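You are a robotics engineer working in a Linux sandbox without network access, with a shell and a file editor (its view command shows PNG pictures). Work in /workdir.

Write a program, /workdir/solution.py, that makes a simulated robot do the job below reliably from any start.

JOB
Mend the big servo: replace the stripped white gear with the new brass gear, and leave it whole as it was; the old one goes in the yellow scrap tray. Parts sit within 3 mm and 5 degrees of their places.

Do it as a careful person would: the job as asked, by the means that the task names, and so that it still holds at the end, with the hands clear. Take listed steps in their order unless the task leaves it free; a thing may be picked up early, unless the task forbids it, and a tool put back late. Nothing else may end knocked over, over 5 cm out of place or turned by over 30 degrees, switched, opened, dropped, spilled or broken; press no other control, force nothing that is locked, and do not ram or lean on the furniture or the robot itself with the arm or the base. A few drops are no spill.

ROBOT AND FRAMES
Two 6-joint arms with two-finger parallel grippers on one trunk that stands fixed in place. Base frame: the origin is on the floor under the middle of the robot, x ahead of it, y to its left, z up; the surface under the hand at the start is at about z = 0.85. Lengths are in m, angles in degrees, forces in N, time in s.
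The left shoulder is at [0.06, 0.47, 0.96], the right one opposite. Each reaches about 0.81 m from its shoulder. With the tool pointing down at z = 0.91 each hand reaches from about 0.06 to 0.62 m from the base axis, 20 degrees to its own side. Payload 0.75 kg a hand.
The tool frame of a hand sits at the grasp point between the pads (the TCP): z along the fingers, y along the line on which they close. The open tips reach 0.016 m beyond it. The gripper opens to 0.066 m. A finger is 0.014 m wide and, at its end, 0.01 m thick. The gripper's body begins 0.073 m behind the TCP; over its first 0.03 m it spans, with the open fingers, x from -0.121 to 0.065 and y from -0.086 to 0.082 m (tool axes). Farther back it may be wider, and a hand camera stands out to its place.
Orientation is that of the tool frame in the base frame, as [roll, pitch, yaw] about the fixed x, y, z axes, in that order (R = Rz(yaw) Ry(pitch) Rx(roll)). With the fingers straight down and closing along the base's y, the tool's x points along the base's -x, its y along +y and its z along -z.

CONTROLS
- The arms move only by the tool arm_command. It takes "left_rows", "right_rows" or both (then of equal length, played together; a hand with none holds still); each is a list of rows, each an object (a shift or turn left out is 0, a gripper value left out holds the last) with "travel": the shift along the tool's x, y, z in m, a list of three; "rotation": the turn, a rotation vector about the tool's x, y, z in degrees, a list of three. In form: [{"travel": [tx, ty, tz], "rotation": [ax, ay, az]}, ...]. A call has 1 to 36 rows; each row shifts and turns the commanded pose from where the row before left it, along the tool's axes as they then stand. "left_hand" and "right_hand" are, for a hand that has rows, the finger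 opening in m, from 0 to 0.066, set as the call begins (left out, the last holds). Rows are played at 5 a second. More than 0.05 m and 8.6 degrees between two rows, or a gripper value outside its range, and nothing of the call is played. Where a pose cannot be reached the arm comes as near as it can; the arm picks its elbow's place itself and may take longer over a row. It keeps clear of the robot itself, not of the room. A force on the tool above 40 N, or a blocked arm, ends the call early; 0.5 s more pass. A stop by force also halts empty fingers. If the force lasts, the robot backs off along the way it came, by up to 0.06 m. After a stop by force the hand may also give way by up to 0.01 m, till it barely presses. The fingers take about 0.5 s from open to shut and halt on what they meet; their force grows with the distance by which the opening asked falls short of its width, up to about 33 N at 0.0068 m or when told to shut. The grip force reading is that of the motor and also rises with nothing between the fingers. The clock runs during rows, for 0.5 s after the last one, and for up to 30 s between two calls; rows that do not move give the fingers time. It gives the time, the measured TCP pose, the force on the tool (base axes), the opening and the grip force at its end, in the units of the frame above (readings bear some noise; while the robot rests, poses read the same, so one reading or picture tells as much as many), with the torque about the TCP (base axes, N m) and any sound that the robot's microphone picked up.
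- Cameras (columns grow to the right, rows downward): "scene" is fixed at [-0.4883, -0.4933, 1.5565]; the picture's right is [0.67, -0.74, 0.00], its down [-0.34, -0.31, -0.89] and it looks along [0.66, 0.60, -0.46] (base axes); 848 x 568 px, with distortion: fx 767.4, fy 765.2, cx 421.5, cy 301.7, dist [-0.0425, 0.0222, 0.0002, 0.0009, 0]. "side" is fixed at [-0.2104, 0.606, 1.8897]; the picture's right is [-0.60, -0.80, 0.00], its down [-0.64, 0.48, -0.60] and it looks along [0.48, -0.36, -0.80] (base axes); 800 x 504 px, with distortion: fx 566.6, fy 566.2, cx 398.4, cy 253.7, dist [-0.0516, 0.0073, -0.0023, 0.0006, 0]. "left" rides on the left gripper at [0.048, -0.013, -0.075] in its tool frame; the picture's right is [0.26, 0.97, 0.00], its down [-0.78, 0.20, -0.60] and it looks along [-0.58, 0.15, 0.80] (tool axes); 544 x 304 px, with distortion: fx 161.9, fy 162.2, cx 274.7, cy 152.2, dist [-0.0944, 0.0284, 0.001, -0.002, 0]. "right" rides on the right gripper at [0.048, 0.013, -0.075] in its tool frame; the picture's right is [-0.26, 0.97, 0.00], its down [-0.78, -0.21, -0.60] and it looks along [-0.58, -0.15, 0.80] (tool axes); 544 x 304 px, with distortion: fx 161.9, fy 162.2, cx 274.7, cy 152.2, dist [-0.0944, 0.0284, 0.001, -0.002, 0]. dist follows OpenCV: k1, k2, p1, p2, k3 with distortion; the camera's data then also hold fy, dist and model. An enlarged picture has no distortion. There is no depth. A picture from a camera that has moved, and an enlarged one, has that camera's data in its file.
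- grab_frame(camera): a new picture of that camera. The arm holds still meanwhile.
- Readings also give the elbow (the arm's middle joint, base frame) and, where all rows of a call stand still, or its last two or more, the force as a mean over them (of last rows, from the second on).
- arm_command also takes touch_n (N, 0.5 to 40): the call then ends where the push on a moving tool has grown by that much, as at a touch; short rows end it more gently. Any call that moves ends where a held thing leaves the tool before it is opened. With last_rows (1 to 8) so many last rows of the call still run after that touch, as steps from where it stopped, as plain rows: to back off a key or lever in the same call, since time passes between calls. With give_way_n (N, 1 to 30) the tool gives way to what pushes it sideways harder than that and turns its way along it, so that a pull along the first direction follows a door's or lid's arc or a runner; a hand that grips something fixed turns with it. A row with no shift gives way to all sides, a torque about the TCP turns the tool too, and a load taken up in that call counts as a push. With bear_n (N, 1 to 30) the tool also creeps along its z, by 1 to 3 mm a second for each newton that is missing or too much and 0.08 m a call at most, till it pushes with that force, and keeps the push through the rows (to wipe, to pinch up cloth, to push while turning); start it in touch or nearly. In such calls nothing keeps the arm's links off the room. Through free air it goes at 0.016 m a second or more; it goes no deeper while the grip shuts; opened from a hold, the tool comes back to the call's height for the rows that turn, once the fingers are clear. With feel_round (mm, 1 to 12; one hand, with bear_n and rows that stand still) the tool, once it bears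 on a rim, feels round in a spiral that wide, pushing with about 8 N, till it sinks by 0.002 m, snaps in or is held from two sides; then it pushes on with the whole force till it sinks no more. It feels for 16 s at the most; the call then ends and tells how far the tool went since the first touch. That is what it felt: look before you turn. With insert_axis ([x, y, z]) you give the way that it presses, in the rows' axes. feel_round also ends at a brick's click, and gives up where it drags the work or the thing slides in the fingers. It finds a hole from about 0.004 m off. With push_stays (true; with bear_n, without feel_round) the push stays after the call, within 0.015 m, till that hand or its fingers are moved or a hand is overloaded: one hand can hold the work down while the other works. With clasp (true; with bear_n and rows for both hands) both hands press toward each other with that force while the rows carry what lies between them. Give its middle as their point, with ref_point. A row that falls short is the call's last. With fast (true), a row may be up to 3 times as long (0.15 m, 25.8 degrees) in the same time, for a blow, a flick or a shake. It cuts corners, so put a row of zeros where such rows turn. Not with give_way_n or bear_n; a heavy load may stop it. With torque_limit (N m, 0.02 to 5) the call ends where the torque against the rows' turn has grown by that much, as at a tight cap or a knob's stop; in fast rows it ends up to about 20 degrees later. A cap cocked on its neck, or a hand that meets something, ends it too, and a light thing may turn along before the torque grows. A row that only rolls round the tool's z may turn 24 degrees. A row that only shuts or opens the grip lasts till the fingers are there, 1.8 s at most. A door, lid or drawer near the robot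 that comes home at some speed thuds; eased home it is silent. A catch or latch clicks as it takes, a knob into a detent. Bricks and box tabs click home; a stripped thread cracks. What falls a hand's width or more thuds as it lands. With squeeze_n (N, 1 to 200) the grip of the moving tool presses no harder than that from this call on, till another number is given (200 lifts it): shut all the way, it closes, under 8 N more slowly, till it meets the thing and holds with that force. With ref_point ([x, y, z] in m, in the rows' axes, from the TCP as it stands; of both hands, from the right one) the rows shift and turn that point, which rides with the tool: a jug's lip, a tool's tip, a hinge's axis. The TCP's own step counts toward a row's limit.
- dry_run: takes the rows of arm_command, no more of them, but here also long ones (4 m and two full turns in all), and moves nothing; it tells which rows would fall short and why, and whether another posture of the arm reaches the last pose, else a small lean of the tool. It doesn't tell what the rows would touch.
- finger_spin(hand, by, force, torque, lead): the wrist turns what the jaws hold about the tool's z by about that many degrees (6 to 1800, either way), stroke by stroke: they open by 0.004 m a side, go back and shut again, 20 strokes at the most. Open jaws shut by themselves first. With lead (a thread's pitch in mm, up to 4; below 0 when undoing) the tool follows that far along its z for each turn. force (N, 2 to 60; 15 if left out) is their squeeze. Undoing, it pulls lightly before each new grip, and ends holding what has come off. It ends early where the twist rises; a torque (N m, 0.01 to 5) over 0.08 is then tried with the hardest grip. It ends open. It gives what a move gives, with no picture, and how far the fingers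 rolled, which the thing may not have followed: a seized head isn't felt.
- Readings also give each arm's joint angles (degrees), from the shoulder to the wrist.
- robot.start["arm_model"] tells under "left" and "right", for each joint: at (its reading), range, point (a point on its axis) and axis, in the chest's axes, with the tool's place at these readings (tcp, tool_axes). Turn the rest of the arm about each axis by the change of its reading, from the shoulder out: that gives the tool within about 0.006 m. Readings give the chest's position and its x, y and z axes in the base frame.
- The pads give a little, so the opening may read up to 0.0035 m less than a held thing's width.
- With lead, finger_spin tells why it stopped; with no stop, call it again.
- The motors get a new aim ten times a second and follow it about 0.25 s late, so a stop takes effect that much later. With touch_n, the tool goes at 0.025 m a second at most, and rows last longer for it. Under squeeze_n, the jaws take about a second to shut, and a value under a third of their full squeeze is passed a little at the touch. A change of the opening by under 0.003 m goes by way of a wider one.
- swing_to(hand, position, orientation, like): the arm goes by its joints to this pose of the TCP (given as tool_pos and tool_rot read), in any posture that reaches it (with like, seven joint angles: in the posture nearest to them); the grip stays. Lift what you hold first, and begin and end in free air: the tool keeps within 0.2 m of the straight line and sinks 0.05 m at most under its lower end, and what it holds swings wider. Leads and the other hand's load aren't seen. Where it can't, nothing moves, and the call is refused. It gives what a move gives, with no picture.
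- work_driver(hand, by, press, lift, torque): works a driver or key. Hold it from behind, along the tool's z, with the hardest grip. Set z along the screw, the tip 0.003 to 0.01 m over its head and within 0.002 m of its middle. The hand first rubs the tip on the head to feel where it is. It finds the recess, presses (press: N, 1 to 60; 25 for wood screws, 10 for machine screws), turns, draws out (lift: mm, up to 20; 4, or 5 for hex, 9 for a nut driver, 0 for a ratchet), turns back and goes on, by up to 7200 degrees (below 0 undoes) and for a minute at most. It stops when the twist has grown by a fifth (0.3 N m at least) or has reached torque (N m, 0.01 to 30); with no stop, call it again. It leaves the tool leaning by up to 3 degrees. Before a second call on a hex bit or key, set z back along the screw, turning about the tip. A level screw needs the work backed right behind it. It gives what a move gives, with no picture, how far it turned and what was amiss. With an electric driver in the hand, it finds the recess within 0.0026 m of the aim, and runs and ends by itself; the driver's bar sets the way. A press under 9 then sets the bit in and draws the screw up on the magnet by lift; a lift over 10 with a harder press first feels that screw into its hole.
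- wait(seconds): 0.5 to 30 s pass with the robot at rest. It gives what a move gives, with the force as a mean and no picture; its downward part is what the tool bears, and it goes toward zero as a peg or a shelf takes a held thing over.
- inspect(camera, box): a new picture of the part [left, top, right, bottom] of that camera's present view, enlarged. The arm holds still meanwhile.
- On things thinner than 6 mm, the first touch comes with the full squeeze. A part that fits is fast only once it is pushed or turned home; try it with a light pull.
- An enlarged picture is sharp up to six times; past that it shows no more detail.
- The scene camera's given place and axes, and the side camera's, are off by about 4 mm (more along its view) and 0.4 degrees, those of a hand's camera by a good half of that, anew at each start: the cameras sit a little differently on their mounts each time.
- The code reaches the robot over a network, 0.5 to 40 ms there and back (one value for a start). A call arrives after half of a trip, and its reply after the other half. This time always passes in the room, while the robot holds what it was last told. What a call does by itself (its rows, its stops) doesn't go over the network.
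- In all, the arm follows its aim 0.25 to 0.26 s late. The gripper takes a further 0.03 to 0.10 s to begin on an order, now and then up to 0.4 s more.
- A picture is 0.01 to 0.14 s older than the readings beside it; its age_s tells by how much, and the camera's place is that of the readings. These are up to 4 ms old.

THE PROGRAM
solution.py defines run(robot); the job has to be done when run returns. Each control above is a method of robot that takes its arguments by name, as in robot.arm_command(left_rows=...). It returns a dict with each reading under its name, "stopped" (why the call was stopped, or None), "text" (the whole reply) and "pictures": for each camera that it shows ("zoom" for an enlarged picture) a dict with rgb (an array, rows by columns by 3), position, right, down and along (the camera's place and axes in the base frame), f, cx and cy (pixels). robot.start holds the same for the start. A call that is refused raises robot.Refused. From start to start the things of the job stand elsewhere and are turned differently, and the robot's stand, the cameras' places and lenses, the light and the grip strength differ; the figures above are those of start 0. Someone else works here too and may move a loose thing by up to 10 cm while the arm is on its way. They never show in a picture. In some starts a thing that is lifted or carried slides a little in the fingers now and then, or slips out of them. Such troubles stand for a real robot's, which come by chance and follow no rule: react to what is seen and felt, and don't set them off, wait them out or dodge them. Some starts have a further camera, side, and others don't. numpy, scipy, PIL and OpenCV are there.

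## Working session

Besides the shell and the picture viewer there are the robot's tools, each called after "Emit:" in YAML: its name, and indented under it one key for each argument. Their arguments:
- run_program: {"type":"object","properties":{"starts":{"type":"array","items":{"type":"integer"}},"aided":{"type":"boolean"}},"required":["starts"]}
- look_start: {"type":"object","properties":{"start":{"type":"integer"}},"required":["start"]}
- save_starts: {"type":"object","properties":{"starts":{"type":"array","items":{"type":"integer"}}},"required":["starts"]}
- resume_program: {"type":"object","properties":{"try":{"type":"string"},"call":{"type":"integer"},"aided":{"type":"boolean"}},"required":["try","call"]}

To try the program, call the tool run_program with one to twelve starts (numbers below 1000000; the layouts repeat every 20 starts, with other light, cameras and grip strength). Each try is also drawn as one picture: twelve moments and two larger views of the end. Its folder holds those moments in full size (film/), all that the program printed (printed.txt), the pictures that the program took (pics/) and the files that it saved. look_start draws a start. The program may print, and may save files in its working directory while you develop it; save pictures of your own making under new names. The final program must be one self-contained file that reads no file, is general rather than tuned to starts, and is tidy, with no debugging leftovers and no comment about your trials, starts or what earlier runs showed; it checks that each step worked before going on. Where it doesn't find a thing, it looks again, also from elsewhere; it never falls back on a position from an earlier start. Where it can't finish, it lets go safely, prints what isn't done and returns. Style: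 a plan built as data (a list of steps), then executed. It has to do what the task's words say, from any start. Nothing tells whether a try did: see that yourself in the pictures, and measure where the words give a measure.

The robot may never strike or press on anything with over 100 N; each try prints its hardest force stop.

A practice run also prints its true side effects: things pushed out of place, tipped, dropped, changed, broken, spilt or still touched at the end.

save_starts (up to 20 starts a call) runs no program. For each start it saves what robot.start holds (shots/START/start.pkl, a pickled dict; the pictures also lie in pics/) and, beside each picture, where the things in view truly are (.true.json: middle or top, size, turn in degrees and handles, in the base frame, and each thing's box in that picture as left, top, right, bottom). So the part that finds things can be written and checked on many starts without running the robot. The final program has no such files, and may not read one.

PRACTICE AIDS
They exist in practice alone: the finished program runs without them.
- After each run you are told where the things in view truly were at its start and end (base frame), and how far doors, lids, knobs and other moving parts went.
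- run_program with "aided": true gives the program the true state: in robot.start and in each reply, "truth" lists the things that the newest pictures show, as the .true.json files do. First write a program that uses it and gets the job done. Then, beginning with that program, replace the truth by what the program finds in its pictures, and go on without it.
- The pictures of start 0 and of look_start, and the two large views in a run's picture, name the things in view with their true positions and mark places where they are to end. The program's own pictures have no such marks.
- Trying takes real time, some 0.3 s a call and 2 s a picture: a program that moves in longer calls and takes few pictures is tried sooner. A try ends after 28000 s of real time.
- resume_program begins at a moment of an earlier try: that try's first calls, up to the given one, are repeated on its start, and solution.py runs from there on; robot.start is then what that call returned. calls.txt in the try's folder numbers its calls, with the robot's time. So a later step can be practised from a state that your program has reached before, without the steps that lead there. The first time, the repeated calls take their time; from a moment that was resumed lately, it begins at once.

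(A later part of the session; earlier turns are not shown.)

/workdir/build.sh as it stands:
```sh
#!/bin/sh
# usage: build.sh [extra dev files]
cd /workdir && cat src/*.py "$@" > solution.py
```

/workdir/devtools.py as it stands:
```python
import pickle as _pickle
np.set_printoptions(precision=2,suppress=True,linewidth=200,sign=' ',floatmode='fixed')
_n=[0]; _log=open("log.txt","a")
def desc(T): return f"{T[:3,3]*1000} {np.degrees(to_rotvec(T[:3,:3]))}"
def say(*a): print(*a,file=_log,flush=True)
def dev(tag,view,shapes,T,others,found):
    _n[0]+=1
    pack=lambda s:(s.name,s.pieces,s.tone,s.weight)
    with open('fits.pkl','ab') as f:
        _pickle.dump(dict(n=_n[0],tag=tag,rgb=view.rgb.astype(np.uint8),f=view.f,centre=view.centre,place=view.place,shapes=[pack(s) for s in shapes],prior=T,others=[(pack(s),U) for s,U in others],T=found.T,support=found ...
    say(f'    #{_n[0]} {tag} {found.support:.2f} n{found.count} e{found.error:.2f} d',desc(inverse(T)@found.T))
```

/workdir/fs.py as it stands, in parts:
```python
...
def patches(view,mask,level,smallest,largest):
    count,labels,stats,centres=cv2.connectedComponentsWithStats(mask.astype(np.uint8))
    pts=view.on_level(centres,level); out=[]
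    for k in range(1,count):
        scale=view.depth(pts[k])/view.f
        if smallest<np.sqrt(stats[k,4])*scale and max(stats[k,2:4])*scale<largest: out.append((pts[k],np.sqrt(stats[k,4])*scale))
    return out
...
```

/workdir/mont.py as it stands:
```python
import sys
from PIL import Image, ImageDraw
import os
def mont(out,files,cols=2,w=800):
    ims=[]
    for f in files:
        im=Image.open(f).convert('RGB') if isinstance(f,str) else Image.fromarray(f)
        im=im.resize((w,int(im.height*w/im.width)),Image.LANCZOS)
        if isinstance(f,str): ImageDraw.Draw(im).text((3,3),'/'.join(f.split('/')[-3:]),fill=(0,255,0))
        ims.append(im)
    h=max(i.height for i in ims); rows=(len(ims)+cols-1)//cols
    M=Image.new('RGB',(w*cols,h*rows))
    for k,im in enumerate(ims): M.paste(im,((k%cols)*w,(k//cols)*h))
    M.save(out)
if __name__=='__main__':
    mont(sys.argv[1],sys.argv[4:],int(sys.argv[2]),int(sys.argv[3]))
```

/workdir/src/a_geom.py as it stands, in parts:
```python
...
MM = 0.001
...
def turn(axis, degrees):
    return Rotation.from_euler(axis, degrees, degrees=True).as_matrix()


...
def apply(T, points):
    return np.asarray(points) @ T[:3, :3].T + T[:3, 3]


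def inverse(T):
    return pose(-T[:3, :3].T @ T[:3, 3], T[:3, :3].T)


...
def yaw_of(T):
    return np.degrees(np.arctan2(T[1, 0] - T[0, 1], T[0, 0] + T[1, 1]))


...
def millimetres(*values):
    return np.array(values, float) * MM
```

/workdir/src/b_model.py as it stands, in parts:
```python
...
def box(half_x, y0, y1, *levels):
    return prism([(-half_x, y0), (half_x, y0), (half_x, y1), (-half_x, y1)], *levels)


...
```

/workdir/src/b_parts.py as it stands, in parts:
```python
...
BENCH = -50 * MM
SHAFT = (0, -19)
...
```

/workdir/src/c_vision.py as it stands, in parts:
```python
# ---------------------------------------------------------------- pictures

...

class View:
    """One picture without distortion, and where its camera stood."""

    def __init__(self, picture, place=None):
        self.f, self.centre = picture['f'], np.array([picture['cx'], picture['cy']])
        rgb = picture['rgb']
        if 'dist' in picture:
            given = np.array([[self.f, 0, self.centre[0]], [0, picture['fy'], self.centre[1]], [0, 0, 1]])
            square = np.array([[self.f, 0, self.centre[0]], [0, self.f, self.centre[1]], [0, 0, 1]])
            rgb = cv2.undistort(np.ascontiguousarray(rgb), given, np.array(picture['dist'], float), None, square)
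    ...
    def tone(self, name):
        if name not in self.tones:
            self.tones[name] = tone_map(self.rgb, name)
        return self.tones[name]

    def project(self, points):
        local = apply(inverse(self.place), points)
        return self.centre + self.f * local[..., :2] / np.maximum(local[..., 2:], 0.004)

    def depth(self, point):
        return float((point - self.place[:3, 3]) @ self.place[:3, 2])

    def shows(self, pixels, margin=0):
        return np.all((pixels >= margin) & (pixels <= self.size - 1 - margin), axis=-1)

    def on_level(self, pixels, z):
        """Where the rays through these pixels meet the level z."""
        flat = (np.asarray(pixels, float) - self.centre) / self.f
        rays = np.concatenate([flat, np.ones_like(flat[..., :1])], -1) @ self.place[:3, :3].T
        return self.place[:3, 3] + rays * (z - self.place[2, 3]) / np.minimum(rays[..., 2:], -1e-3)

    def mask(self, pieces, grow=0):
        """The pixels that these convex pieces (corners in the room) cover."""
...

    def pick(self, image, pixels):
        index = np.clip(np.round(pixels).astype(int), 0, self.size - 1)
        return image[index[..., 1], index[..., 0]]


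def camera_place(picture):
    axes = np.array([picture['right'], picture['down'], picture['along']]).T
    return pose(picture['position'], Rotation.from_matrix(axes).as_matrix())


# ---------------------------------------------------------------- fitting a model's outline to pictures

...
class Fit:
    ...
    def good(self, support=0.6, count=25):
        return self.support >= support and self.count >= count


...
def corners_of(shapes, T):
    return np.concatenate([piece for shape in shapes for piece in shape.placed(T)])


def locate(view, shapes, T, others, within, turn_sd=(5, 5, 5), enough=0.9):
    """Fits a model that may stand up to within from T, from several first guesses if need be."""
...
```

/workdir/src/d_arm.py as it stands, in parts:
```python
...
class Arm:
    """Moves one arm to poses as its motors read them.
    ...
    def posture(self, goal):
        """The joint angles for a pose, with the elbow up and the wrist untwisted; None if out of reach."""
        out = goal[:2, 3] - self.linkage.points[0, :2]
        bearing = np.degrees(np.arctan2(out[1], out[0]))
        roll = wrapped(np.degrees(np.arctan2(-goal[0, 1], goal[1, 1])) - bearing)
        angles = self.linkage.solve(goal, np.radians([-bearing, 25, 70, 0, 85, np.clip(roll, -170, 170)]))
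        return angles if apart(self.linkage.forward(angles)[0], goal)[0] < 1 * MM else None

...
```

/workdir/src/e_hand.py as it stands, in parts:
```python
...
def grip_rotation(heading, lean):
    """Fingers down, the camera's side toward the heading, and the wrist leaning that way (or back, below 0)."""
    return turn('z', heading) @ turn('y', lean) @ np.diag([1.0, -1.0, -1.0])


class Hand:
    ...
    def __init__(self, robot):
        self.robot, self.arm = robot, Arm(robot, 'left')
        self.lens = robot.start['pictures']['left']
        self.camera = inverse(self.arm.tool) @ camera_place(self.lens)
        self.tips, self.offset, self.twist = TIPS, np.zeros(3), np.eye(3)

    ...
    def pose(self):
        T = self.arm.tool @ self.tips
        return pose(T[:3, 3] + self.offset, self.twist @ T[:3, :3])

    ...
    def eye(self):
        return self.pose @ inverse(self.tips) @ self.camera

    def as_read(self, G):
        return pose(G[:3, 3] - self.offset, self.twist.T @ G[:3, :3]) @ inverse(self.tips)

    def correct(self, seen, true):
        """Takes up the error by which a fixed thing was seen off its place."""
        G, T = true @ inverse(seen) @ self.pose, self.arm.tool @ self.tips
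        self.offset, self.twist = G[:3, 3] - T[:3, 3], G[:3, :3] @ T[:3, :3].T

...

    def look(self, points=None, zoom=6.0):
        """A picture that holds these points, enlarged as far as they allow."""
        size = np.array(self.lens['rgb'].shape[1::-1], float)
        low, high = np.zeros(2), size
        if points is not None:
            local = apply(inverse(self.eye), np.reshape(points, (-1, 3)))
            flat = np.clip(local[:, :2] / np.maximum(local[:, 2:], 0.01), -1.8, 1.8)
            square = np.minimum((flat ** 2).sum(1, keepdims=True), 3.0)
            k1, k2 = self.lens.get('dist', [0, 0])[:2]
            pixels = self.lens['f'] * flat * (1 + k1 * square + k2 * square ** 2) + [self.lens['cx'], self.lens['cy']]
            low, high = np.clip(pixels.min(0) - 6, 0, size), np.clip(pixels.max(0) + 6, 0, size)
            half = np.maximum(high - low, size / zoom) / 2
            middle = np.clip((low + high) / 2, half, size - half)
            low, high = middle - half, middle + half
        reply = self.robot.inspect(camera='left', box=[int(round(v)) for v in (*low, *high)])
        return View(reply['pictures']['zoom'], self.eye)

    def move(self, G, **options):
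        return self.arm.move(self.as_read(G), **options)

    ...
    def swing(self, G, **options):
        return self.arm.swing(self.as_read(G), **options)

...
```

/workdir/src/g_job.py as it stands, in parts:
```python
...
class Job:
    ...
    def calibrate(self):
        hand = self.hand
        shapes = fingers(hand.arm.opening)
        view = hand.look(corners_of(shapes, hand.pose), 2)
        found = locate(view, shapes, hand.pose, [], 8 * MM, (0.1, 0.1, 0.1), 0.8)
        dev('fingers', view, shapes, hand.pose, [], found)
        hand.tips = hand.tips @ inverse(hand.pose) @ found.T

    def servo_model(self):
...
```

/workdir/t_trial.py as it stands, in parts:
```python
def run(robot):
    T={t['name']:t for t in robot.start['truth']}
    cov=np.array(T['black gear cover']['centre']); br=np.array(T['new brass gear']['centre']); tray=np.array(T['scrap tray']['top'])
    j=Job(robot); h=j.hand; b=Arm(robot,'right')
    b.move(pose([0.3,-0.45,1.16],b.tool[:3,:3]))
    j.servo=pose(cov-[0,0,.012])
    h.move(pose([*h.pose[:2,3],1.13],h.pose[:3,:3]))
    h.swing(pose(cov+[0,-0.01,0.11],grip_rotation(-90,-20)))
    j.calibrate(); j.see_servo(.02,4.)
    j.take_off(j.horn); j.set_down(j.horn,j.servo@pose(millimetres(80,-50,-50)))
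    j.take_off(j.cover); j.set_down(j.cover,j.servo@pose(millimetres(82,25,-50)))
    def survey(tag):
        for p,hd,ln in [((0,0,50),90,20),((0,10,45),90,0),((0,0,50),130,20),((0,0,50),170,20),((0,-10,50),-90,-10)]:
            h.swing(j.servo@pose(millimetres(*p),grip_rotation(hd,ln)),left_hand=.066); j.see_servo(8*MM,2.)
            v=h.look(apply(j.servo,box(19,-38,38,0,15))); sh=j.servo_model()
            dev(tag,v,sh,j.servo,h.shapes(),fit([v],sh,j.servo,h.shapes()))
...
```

```bash
cd /workdir && python - <<'E'
p='/workdir/src/c_vision.py'; s=open(p).read()
s=s.replace('''class View:
    """One''','''def colour_mask(rgb, colour):
    r, g, b = np.moveaxis(cv2.GaussianBlur(rgb, (0, 0), 0.7), -1, 0) + 4
    if colour == 'red':
        return r > 1.9 * np.maximum(g, b) + 4


class View:
    """One''')
s=s.replace('''    def pick(self, image''','''    def patches(self, mask, level, smallest, largest):
        """The places on that level of the mask's patches of a fitting size."""
        _, _, stats, middles = cv2.connectedComponentsWithStats(mask.astype(np.uint8))
        return [point for point, (_, _, width, height, area) in zip(self.on_level(middles[1:], level), stats[1:])
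                if smallest < np.sqrt(area) * self.depth(point) / self.f and max(width, height) * self.depth(point) / self.f < largest]

    def pick(self, image''')
s=s.replace('''# ---------------------------------------------------------------- fitting''','''class Camera:
    """A camera that stands fixed in the room."""

    def __init__(self, robot, name):
        self.robot, self.name, self.lens = robot, name, robot.start['pictures'][name]
        self.place = camera_place(self.lens)

    def look(self, points=None, zoom=6.0):
        """A new picture that holds these points, enlarged as far as they allow."""
        size = np.array(self.lens['rgb'].shape[1::-1], float)
        low, high = np.zeros(2), size
        if points is not None:
            local = apply(inverse(self.place), np.reshape(points, (-1, 3)))
            flat = np.clip(local[:, :2] / np.maximum(local[:, 2:], 0.01), -1.8, 1.8)
            square = np.minimum((flat ** 2).sum(1, keepdims=True), 3.0)
            k1, k2 = self.lens.get('dist', [0, 0])[:2]
            pixels = self.lens['f'] * flat * (1 + k1 * square + k2 * square ** 2) + [self.lens['cx'], self.lens['cy']]
            low, high = np.clip(pixels.min(0) - 6, 0, size), np.clip(pixels.max(0) + 6, 0, size)
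            half = np.maximum(high - low, size / zoom) / 2
            middle = np.clip((low + high) / 2, half, size - half)
            low, high = middle - half, middle + half
        reply = self.robot.inspect(camera=self.name, box=[int(round(v)) for v in (*low, *high)])
        return View(reply['pictures']['zoom'], self.place)


# ---------------------------------------------------------------- fitting''')
open(p,'w').write(s)
p='/workdir/src/e_hand.py'; s=open(p).read()
a=s.index('    def look(self'); b=s.index('    def move(self')
s=s[:a]+'''    def look(self, points=None, zoom=6.0):
        self.camera.place = self.eye
        return self.camera.look(points, zoom)

'''+s[b:]
s=s.replace("""        self.lens = robot.start['pictures']['left']
        self.camera = inverse(self.arm.tool) @ camera_place(self.lens)
""","""        self.camera = Camera(robot, 'left')
        self.mount = inverse(self.arm.tool) @ self.camera.place
""").replace("inverse(self.tips) @ self.camera","inverse(self.tips) @ self.mount")
open(p,'w').write(s)
E
cat > t.py <<'E'
def spot_servo(j,cam):
    view=cam.look(); shapes=j.servo_model(); level=.85-BENCH+.040
    body=[box(19,-38,38,24,-40)]
    def guesses(view,horn):
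        Ts=[pose(horn,turn('z',y))@pose(-millimetres(*SHAFT,40)) for y in range(0,360,10)]
        sc=np.array([view.tone('blue')[view.mask([apply(T,body[0])])].mean() if view.shows(view.project(T[:3,3])) else -99 for T in Ts])
        return sorted([(s,k,Ts[k]) for k,s in enumerate(sc) if s>=sc[k-1] and s>=sc[(k+1)%36]],key=lambda a:-a[0])
    horns=[p for p in view.patches(colour_mask(view.rgb,'red'),level,.014,.045) if .15<p[0]<.7 and abs(p[1])<.6]
    horns.sort(key=lambda p:-guesses(view,p)[0][0])
    for k,horn in enumerate(horns):
        near=cam.look(horn+np.array([[x,y,z] for x in (-.06,.06) for y in (-.06,.06) for z in (0,-.085)]))
        for s,_,T in guesses(near,horn)[:2]:
            f=locate(near,shapes,T,[],8*MM,np.array([.4,.4,6]),.7); dev('far servo',near,shapes,T,[],f)
            if f.good(.65): return f.T,k
    return None,None
def run(robot):
    T={t['name']:t for t in robot.start['truth']}; true=pose(np.array(T['black gear cover']['centre'])-[0,0,.012])
    j=Job(robot); h=j.hand; b=Arm(robot,'right'); out=[]
    b.move(pose([0.3,-0.47,1.16],b.tool[:3,:3]))
    for name in ('side','scene'):
        if name in robot.start['pictures']:
            cam=Camera(robot,name); S,k=spot_servo(j,cam); print(name,k,desc(inverse(true)@S) if S is not None else None)
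            if S is not None: j.servo=pose(S[:3,3],turn('z',yaw_of(S)))
    h.move(pose([*h.pose[:2,3],1.14],h.pose[:3,:3]))
    c=j.servo[:3,3]; o=c[:2]-[.06,.47]; head=np.degrees(np.arctan2(-o[1],-o[0]))
    first=True
    for p,hd,ln in [((-70,40,170),head,10),((-90,110,170),180,10),((-90,110,170),215,10),((-100,-20,150),170,15),((-90,-40,130),head,25)]:
        for extra in (0,10,20):
            G=pose(c+millimetres(*p),grip_rotation(hd,ln+extra)); q=h.arm.posture(h.as_read(G))
            if q is not None and q[2]>.5: break
        ok=h.swing(G)
        if first: j.calibrate()
        shapes=j.servo_model(); v=h.look(corners_of(shapes,j.servo)+np.array([[[.02,.02,0]],[[-.02,-.02,0]]])*(1 if first else .3)); f=locate(v,shapes,j.servo,h.shapes(),.03 if first else .012,np.full(3,4. if first else 2.),.8); dev('servo',v,shapes,j.servo,h.shapes(),f)
        if f.good(.7): h.correct(f.T,j.servo)
        first=False
        w=h.look(); out.append(dict(rgb=w.rgb.astype(np.uint8),f=w.f,cx=w.centre[0],cy=w.centre[1],place=w.place,G=h.pose,op=h.arm.opening,ok=ok,sup=f.support))
    for name in ('side','scene'):
        if name in robot.start['pictures']:
            w=Camera(robot,name).look(); out.append(dict(rgb=w.rgb.astype(np.uint8),f=w.f,cx=w.centre[0],cy=w.centre[1],place=w.place))
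    _pickle.dump(dict(views=out,servo=j.servo,truth=T),open('survey.pkl','wb')); print([(d['ok'],round(d['sup'],2)) for d in out[:5]])
E
./build.sh devtools.py t.py
```

```text
(no output)
```

Emit:
run_program:
  starts: [6,9,14,16]
  aided: true

```text
start 6: the program ran to its end; ended at 31 s after 26 calls; force stops 0; side effects: none; picture: runs/021_start6/film.png
truly, at the start (base frame, m): new brass gear middle [0.431, 0.279, 0.858], turned 177.0 degrees; black gear cover middle [0.355, 0.18, 0.912], turned -90.0 degrees; red servo horn middle [0.355, 0.161, 0.934], turned -90.0 degrees; scrap tray top [0.345, -0.05, 0.854], turned -90.0 degrees; big servo leaflet middle [0.399, 0.57, 0.983], turned -90.0 degrees; camera tripod middle [0.755, 0.162, 1.115], turned -39.0 degrees; aa battery middle [0.42, -0.24, 0.857], turned -77.0 degrees; wire cutters handle middle [0.602, 0.184, 0.856], turned to -0.0 degrees (shut 0.0, open 22.0); wire cutters middle [0.603, 0.152, 0.855], turned -21.0 degrees
truly, at the end (base frame, m): new brass gear middle [0.431, 0.279, 0.858], turned 177.0 degrees; black gear cover middle [0.355, 0.18, 0.912], turned -90.0 degrees; red servo horn middle [0.355, 0.161, 0.934], turned -90.0 degrees; scrap tray top [0.345, -0.05, 0.854], turned -90.0 degrees; yellow scrap tray middle [0.345, -0.05, 0.862], turned -90.0 degrees; wire cutters middle [0.603, 0.152, 0.855], turned -21.0 degrees; wire cutters handle middle [0.602, 0.184, 0.856], turned to -0.0 degrees (shut 0.0, open 22.0); aa battery middle [0.42, -0.24, 0.857], turned -77.0 degrees
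truly, parts that move: wire cutters handle turns from 0 (shut) to 22 (open) degrees: -0 at the start, -0 to -0 on the way, -0 at the end
side 0 [-4.26  4.80  0.73] [ 0.31  0.15  0.26]
scene None None
[(True, 0.98), (True, 0.9), (True, 0.88), (True, 0.98), (True, 0.98)]

start 9: the program ran to its end; ended at 20 s after 24 calls; force stops 0; side effects: none; picture: runs/021_start9/film.png
truly, at the start (base frame, m): new brass gear middle [0.419, -0.038, 0.858], turned 143.0 degrees; black gear cover middle [0.455, 0.08, 0.912], turned -90.0 degrees; red servo horn middle [0.455, 0.061, 0.934], turned -90.0 degrees; scrap tray top [0.445, -0.15, 0.854], turned -90.0 degrees; yellow scrap tray middle [0.445, -0.15, 0.862], turned -90.0 degrees; big servo leaflet middle [0.474, 0.449, 0.983], turned -94.0 degrees; aa battery middle [0.52, -0.34, 0.857], turned -77.0 degrees
truly, at the end (base frame, m): new brass gear middle [0.419, -0.038, 0.858], turned 143.0 degrees; black gear cover middle [0.455, 0.08, 0.912], turned -90.0 degrees; red servo horn middle [0.455, 0.061, 0.934], turned -90.0 degrees; scrap tray top [0.445, -0.15, 0.854], turned -90.0 degrees; yellow scrap tray middle [0.445, -0.15, 0.862], turned -90.0 degrees; wire cutters middle [0.703, 0.052, 0.855], turned -21.0 degrees; wire cutters handle middle [0.702, 0.084, 0.856], turned to -0.0 degrees (shut 0.0, open 22.0); aa battery middle [0.52, -0.34, 0.857], turned -77.0 degrees; big servo leaflet middle [0.474, 0.449, 0.983], turned -94.0 degrees
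truly, parts that move: wire cutters handle turns from 0 (shut) to 22 (open) degrees: -0 at the start, -0 to -0 on the way, -0 at the end
side 0 [-4.88  1.95 -2.99] [ 0.21  0.03 -0.07]
scene 0 [-0.46  3.09 -1.26] [ 0.49  0.12 -1.66]
[(True, 0.98), (True, 0.91), (True, 0.89), (True, 0.98), (True, 0.99)]

start 14: the program ran to its end; ended at 25 s after 24 calls; force stops 0; side effects: none; picture: runs/021_start14/film.png
truly, at the start (base frame, m): new brass gear middle [0.317, 0.264, 0.858], turned -158.0 degrees; black gear cover middle [0.405, 0.13, 0.912], turned -90.0 degrees; red servo horn middle [0.405, 0.111, 0.934], turned -90.0 degrees; scrap tray top [0.395, -0.1, 0.854], turned -90.0 degrees; yellow scrap tray middle [0.395, -0.1, 0.862], turned -90.0 degrees; aa battery middle [0.47, -0.29, 0.857], turned -77.0 degrees; big servo leaflet middle [0.449, 0.52, 0.983], turned -90.0 degrees
truly, at the end (base frame, m): new brass gear middle [0.317, 0.264, 0.858], turned -158.0 degrees; black gear cover middle [0.405, 0.13, 0.912], turned -90.0 degrees; red servo horn middle [0.405, 0.111, 0.934], turned -90.0 degrees; scrap tray top [0.395, -0.1, 0.854], turned -90.0 degrees; yellow scrap tray middle [0.395, -0.1, 0.862], turned -90.0 degrees; wire cutters middle [0.653, 0.102, 0.855], turned -21.0 degrees; wire cutters handle middle [0.652, 0.134, 0.856], turned to -0.0 degrees (shut 0.0, open 22.0); aa battery middle [0.47, -0.29, 0.857], turned -77.0 degrees
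truly, parts that move: wire cutters handle turns from 0 (shut) to 22 (open) degrees: -0 at the start, -0 to -0 on the way, -0 at the end
side None None
scene 0 [ 8.31  3.63 -5.26] [-0.27 -0.37 -0.09]
[(True, 0.97), (True, 0.91), (True, 0.89), (True, 0.79), (True, 0.84)]

start 16: the program ran to its end; ended at 38 s after 26 calls; force stops 0; side effects: none; picture: runs/021_start16/film.png
truly, at the start (base frame, m): new brass gear middle [0.292, 0.043, 0.858], turned -93.0 degrees; black gear cover middle [0.305, 0.18, 0.912], turned -90.0 degrees; red servo horn middle [0.305, 0.161, 0.934], turned -90.0 degrees; scrap tray top [0.295, -0.05, 0.854], turned -90.0 degrees; yellow scrap tray middle [0.295, -0.05, 0.862], turned -90.0 degrees; big servo leaflet middle [0.32, 0.562, 0.983], turned -88.0 degrees; aa battery middle [0.37, -0.24, 0.857], turned -77.0 degrees; wire cutters middle [0.553, 0.152, 0.855], turned -21.0 degrees; camera tripod middle [0.705, 0.162, 1.115], turned -39.0 degrees; wire cutters handle middle [0.552, 0.184, 0.856], turned to -0.0 degrees (shut 0.0, open 22.0)
truly, at the end (base frame, m): new brass gear middle [0.292, 0.043, 0.858], turned -93.0 degrees; black gear cover middle [0.305, 0.18, 0.912], turned -90.0 degrees; red servo horn middle [0.305, 0.161, 0.934], turned -90.0 degrees; scrap tray top [0.295, -0.05, 0.854], turned -90.0 degrees; yellow scrap tray middle [0.295, -0.05, 0.862], turned -90.0 degrees; wire cutters middle [0.553, 0.152, 0.855], turned -21.0 degrees; wire cutters handle middle [0.552, 0.184, 0.856], turned to -0.0 degrees (shut 0.0, open 22.0); aa battery middle [0.37, -0.24, 0.857], turned -77.0 degrees; big servo leaflet middle [0.32, 0.562, 0.983], turned -88.0 degrees
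truly, parts that move: wire cutters handle turns from 0 (shut) to 22 (open) degrees: -0 at the start, -0 to -0 on the way, -0 at the end
side None None
scene 0 [-5.21  6.98 -3.83] [ 0.61  0.12  0.08]
[(True, 0.97), (True, 0.93), (True, 0.85), (True, 0.8), (True, 0.8)]
```

```bash
cd /workdir && grep "far servo" runs/021*/log.txt | cut -c1-120; python -c "
from vis import *
ims=[]
for n in (6,9,14,16):
    D=pickle.load(open(f'runs/021_start{n}/survey.pkl','rb')); ims+=[d['rgb'] for d in D['views'][:5]]
mont('v/a.png',ims,4,480)"
```

```text
runs/021_start14/log.txt:    #1 far servo 0.61 n204 e0.40 d [-4.16 -9.23 -4.14] [ 0.25 -0.05  0.24]
runs/021_start14/log.txt:    #2 far servo 0.37 n125 e0.33 d [-0.39 11.48 -5.92] [-0.27 -0.06  9.83]
runs/021_start14/log.txt:    #3 far servo 0.89 n375 e0.53 d [ 8.88  6.06 -5.26] [-0.27 -0.37 -0.09]
runs/021_start16/log.txt:    #1 far servo 0.19 n77 e0.44 d [ 2.84  4.87  4.19] [-0.03  0.06  1.67]
runs/021_start16/log.txt:    #2 far servo 0.13 n49 e0.56 d [ 7.88 -3.54  7.73] [-0.05 -0.23  9.58]
runs/021_start16/log.txt:    #3 far servo 0.22 n80 e0.43 d [ 6.56 -3.14 -8.91] [  0.04   0.17  10.29]
runs/021_start16/log.txt:    #4 far servo 0.28 n102 e0.48 d [ 8.83  1.14 -1.49] [ -0.39  -0.09 -18.06]
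runs/021_start16/log.txt:    #5 far servo 0.20 n74 e0.38 d [-2.78 -2.09 -3.05] [-0.07  0.39  1.64]
runs/021_start16/log.txt:    #6 far servo 0.29 n100 e0.42 d [  9.91  -9.69 -22.09] [-0.21 -0.49  1.58]
runs/021_start16/log.txt:    #7 far servo 0.88 n476 e0.61 d [-4.04  0.17 -3.83] [ 0.61  0.12  0.08]
runs/021_start6/log.txt:    #1 far servo 0.93 n323 e0.48 d [-2.68  3.89  0.73] [ 0.31  0.15  0.26]
runs/021_start6/log.txt:    #2 far servo 0.18 n86 e0.40 d [ 0.87  5.32  8.47] [-0.19  0.08  0.03]
runs/021_start6/log.txt:    #3 far servo 0.12 n52 e0.64 d [-4.70  3.42  3.56] [-0.01  0.20 -2.83]
runs/021_start6/log.txt:    #4 far servo 0.51 n203 e0.38 d [ 4.44 -7.58 -8.89] [-0.23 -0.11  9.72]
runs/021_start6/log.txt:    #5 far servo 0.30 n117 e0.33 d [-0.57 -8.22 -6.66] [ 0.31  0.05 -4.59]
runs/021_start6/log.txt:    #6 far servo 0.16 n66 e0.53 d [-4.59  0.38  7.55] [ 0.74 -0.23 -4.42]
runs/021_start6/log.txt:    #7 far servo 0.12 n54 e0.67 d [ 1.79  3.81  2.36] [ 0.34 -0.08 -1.51]
runs/021_start9/log.txt:    #1 far servo 0.88 n326 e0.56 d [-9.33  4.25 -2.99] [ 0.20  0.05  9.93]
runs/021_start9/log.txt:    #2 far servo 0.71 n314 e0.61 d [ -8.30 -10.40  -1.26] [ 0.48  0.16  8.34]
```

View /workdir/v/a.png

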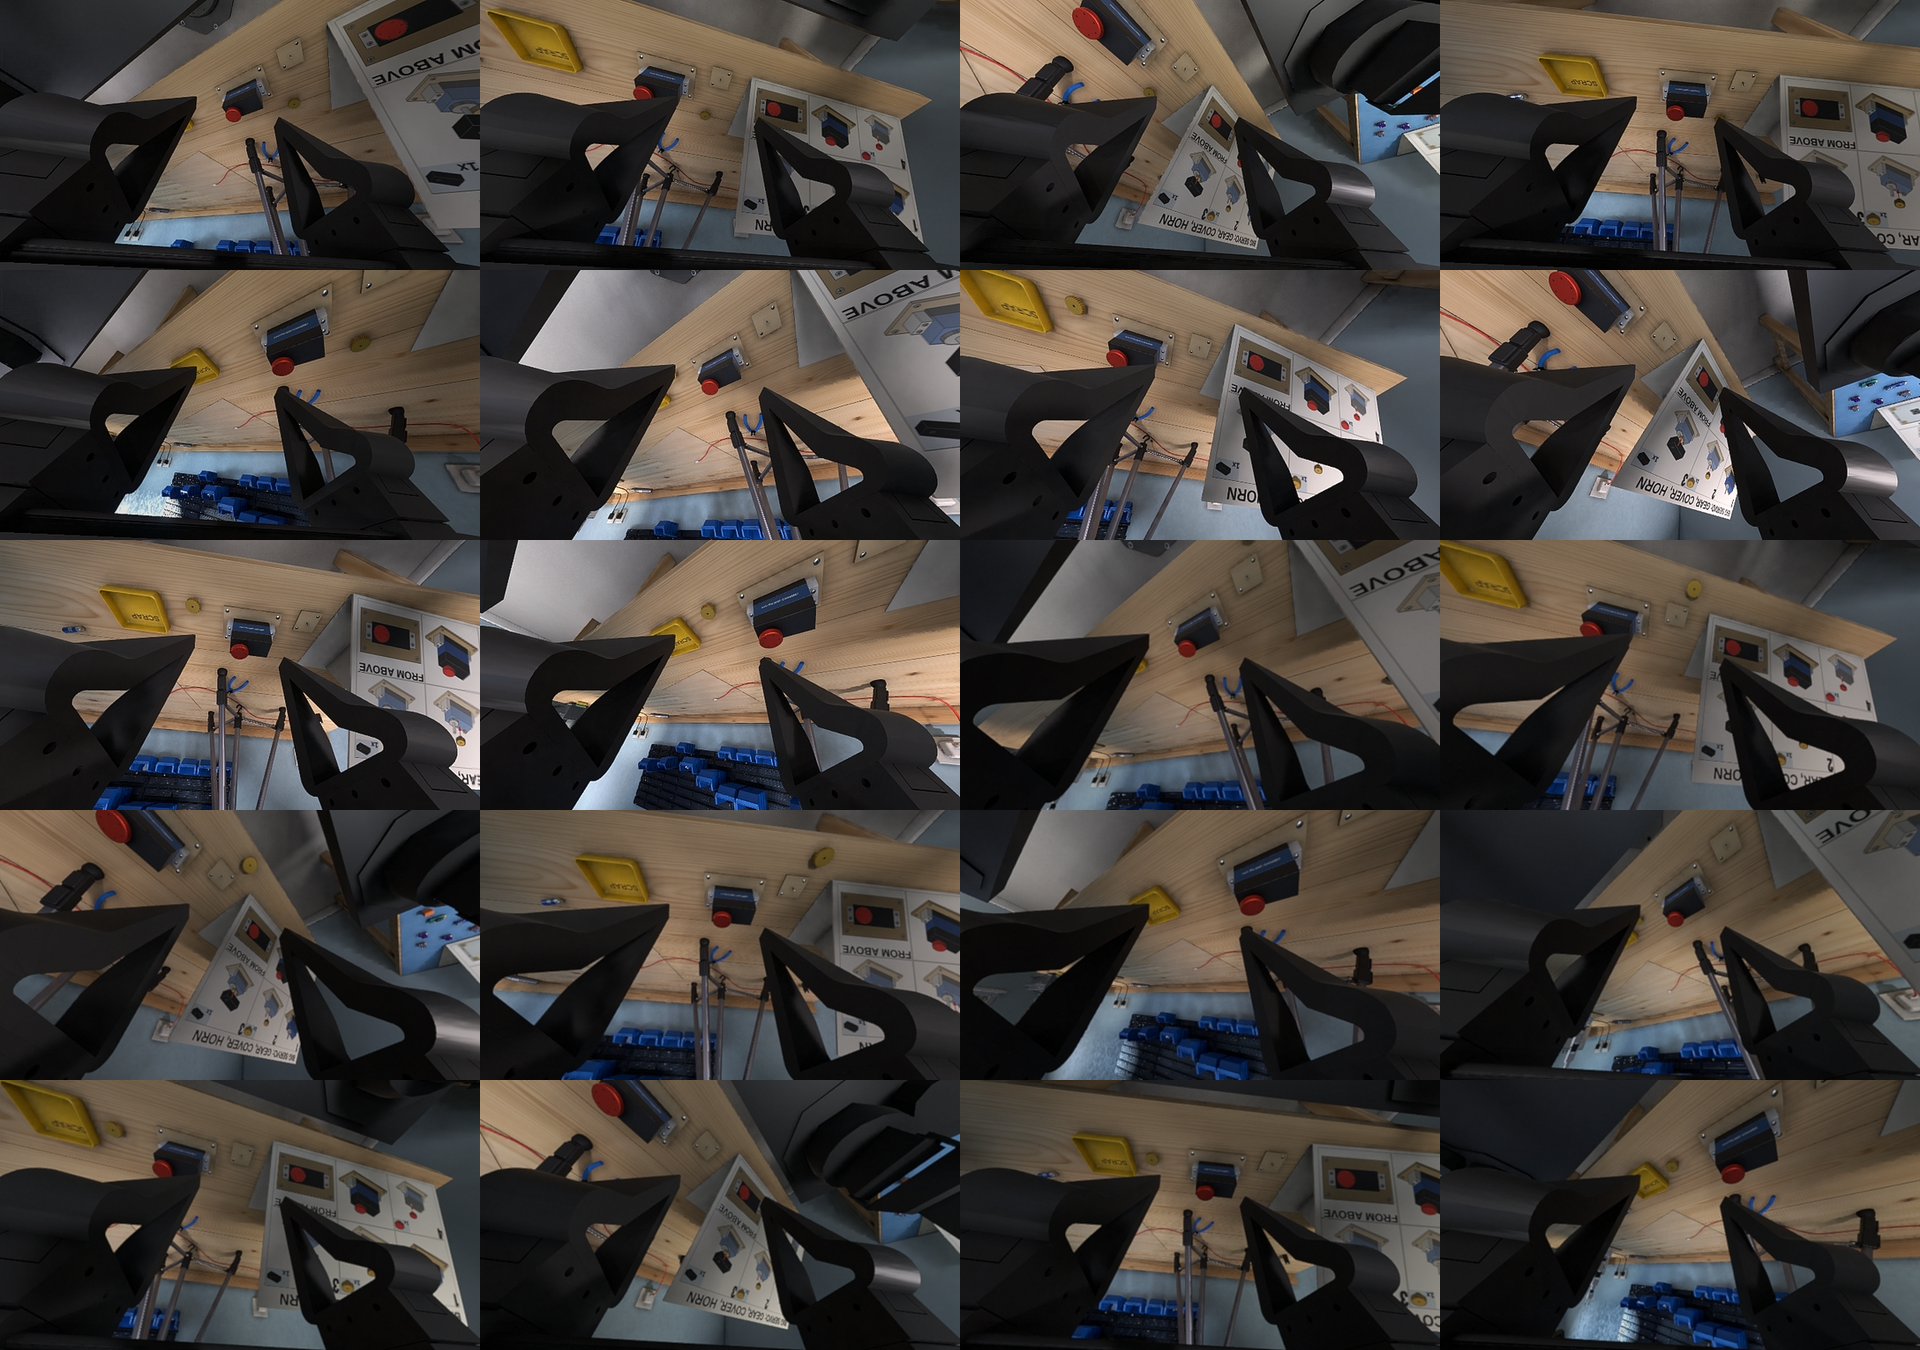

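```bash
cd /workdir && cat > cv1.py <<'E'
from vis import *
from scipy.ndimage import binary_fill_holes
def bare(view,S):
    rgb=cv2.GaussianBlur(view.rgb,(0,0),1.0)+3; w=np.log(rgb[...,0]/rgb[...,2])
    a=np.arange(24)*np.pi/12; ring=view.project(apply(S,np.stack([.06*np.cos(a),.08*np.sin(a),0*a+BENCH],1))); ring=ring[view.shows(ring)]
    ref=np.percentile(view.pick(w,ring),70); br=np.percentile(view.pick(rgb[...,0],ring),70)
    m=(w>.55*ref)&(rgb[...,0]>.35*br)
    m=cv2.morphologyEx(m.astype(np.uint8),cv2.MORPH_OPEN,np.ones((3,3)))|view.mask([apply(S,box(22,-52,52,-50,-20)),apply(S,box(20,-40,40,-50,44))],2)
    m=cv2.morphologyEx(m,cv2.MORPH_CLOSE,np.ones((3,3)))
    n,l=cv2.connectedComponents(m); keep=np.isin(l,[k for k in view.pick(l,ring) if k]); return binary_fill_holes(keep),ref
rows=[]
for n in (6,9,14,16):
    D=pickle.load(open(f'runs/021_start{n}/survey.pkl','rb')); S=D['servo']; V=[View(d,d['place']) for d in D['views']]
    M=[bare(v,S) for v in V]; print([round(float(r),2) for _,r in M]); DT=[cv2.distanceTransform(np.pad(m,1).astype(np.uint8),cv2.DIST_L2,3)[1:-1,1:-1] for m,_ in M]
    for k in (1,3,5,6): rows.append((V[k].rgb*(.45+.55*M[k][0][...,None])+[0,0,60]*~M[k][0][...,None]).clip(0,255).astype(np.uint8))
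    for z in (20,80,140,200):
        gy,gx=np.meshgrid(np.arange(300,-380,-2.5),np.arange(250,-135,-2.5)); P=apply(S,np.stack([gx,gy,0*gx+z],-1)*MM); c=np.zeros(gx.shape)
        for v,dt in zip(V[:5],DT):
            px=v.project(P); dep=(P-v.place[:3,3])@v.place[:3,2]; c=np.maximum(c,v.pick(dt,px)*v.shows(px)*dep/v.f)
        im=np.repeat(np.clip(c*1000*6,0,255)[...,None],3,-1).astype(np.uint8); im[(c==0)]=[90,0,0]
        im[(gx%100==0)|(gy%100==0)]=[0,120,0]; im[(gx==0)&(abs(gy)<40)]=[0,0,255]; rows.append(cv2.resize(im,None,fx=2,fy=2,interpolation=0))
mont('v/a.png',rows,4,450)
E
python cv1.py
```

```text
[0.44, 0.44, 0.44, 0.44, 0.46, 0.43, 0.38]
[0.4, 0.4, 0.41, 0.42, 0.41, 0.37, 0.53]
[0.41, 0.42, 0.43, 0.43, 0.42, 0.46, 0.43]
[0.39, 0.39, 0.4, 0.41, 0.41, -0.01, 0.33]
```

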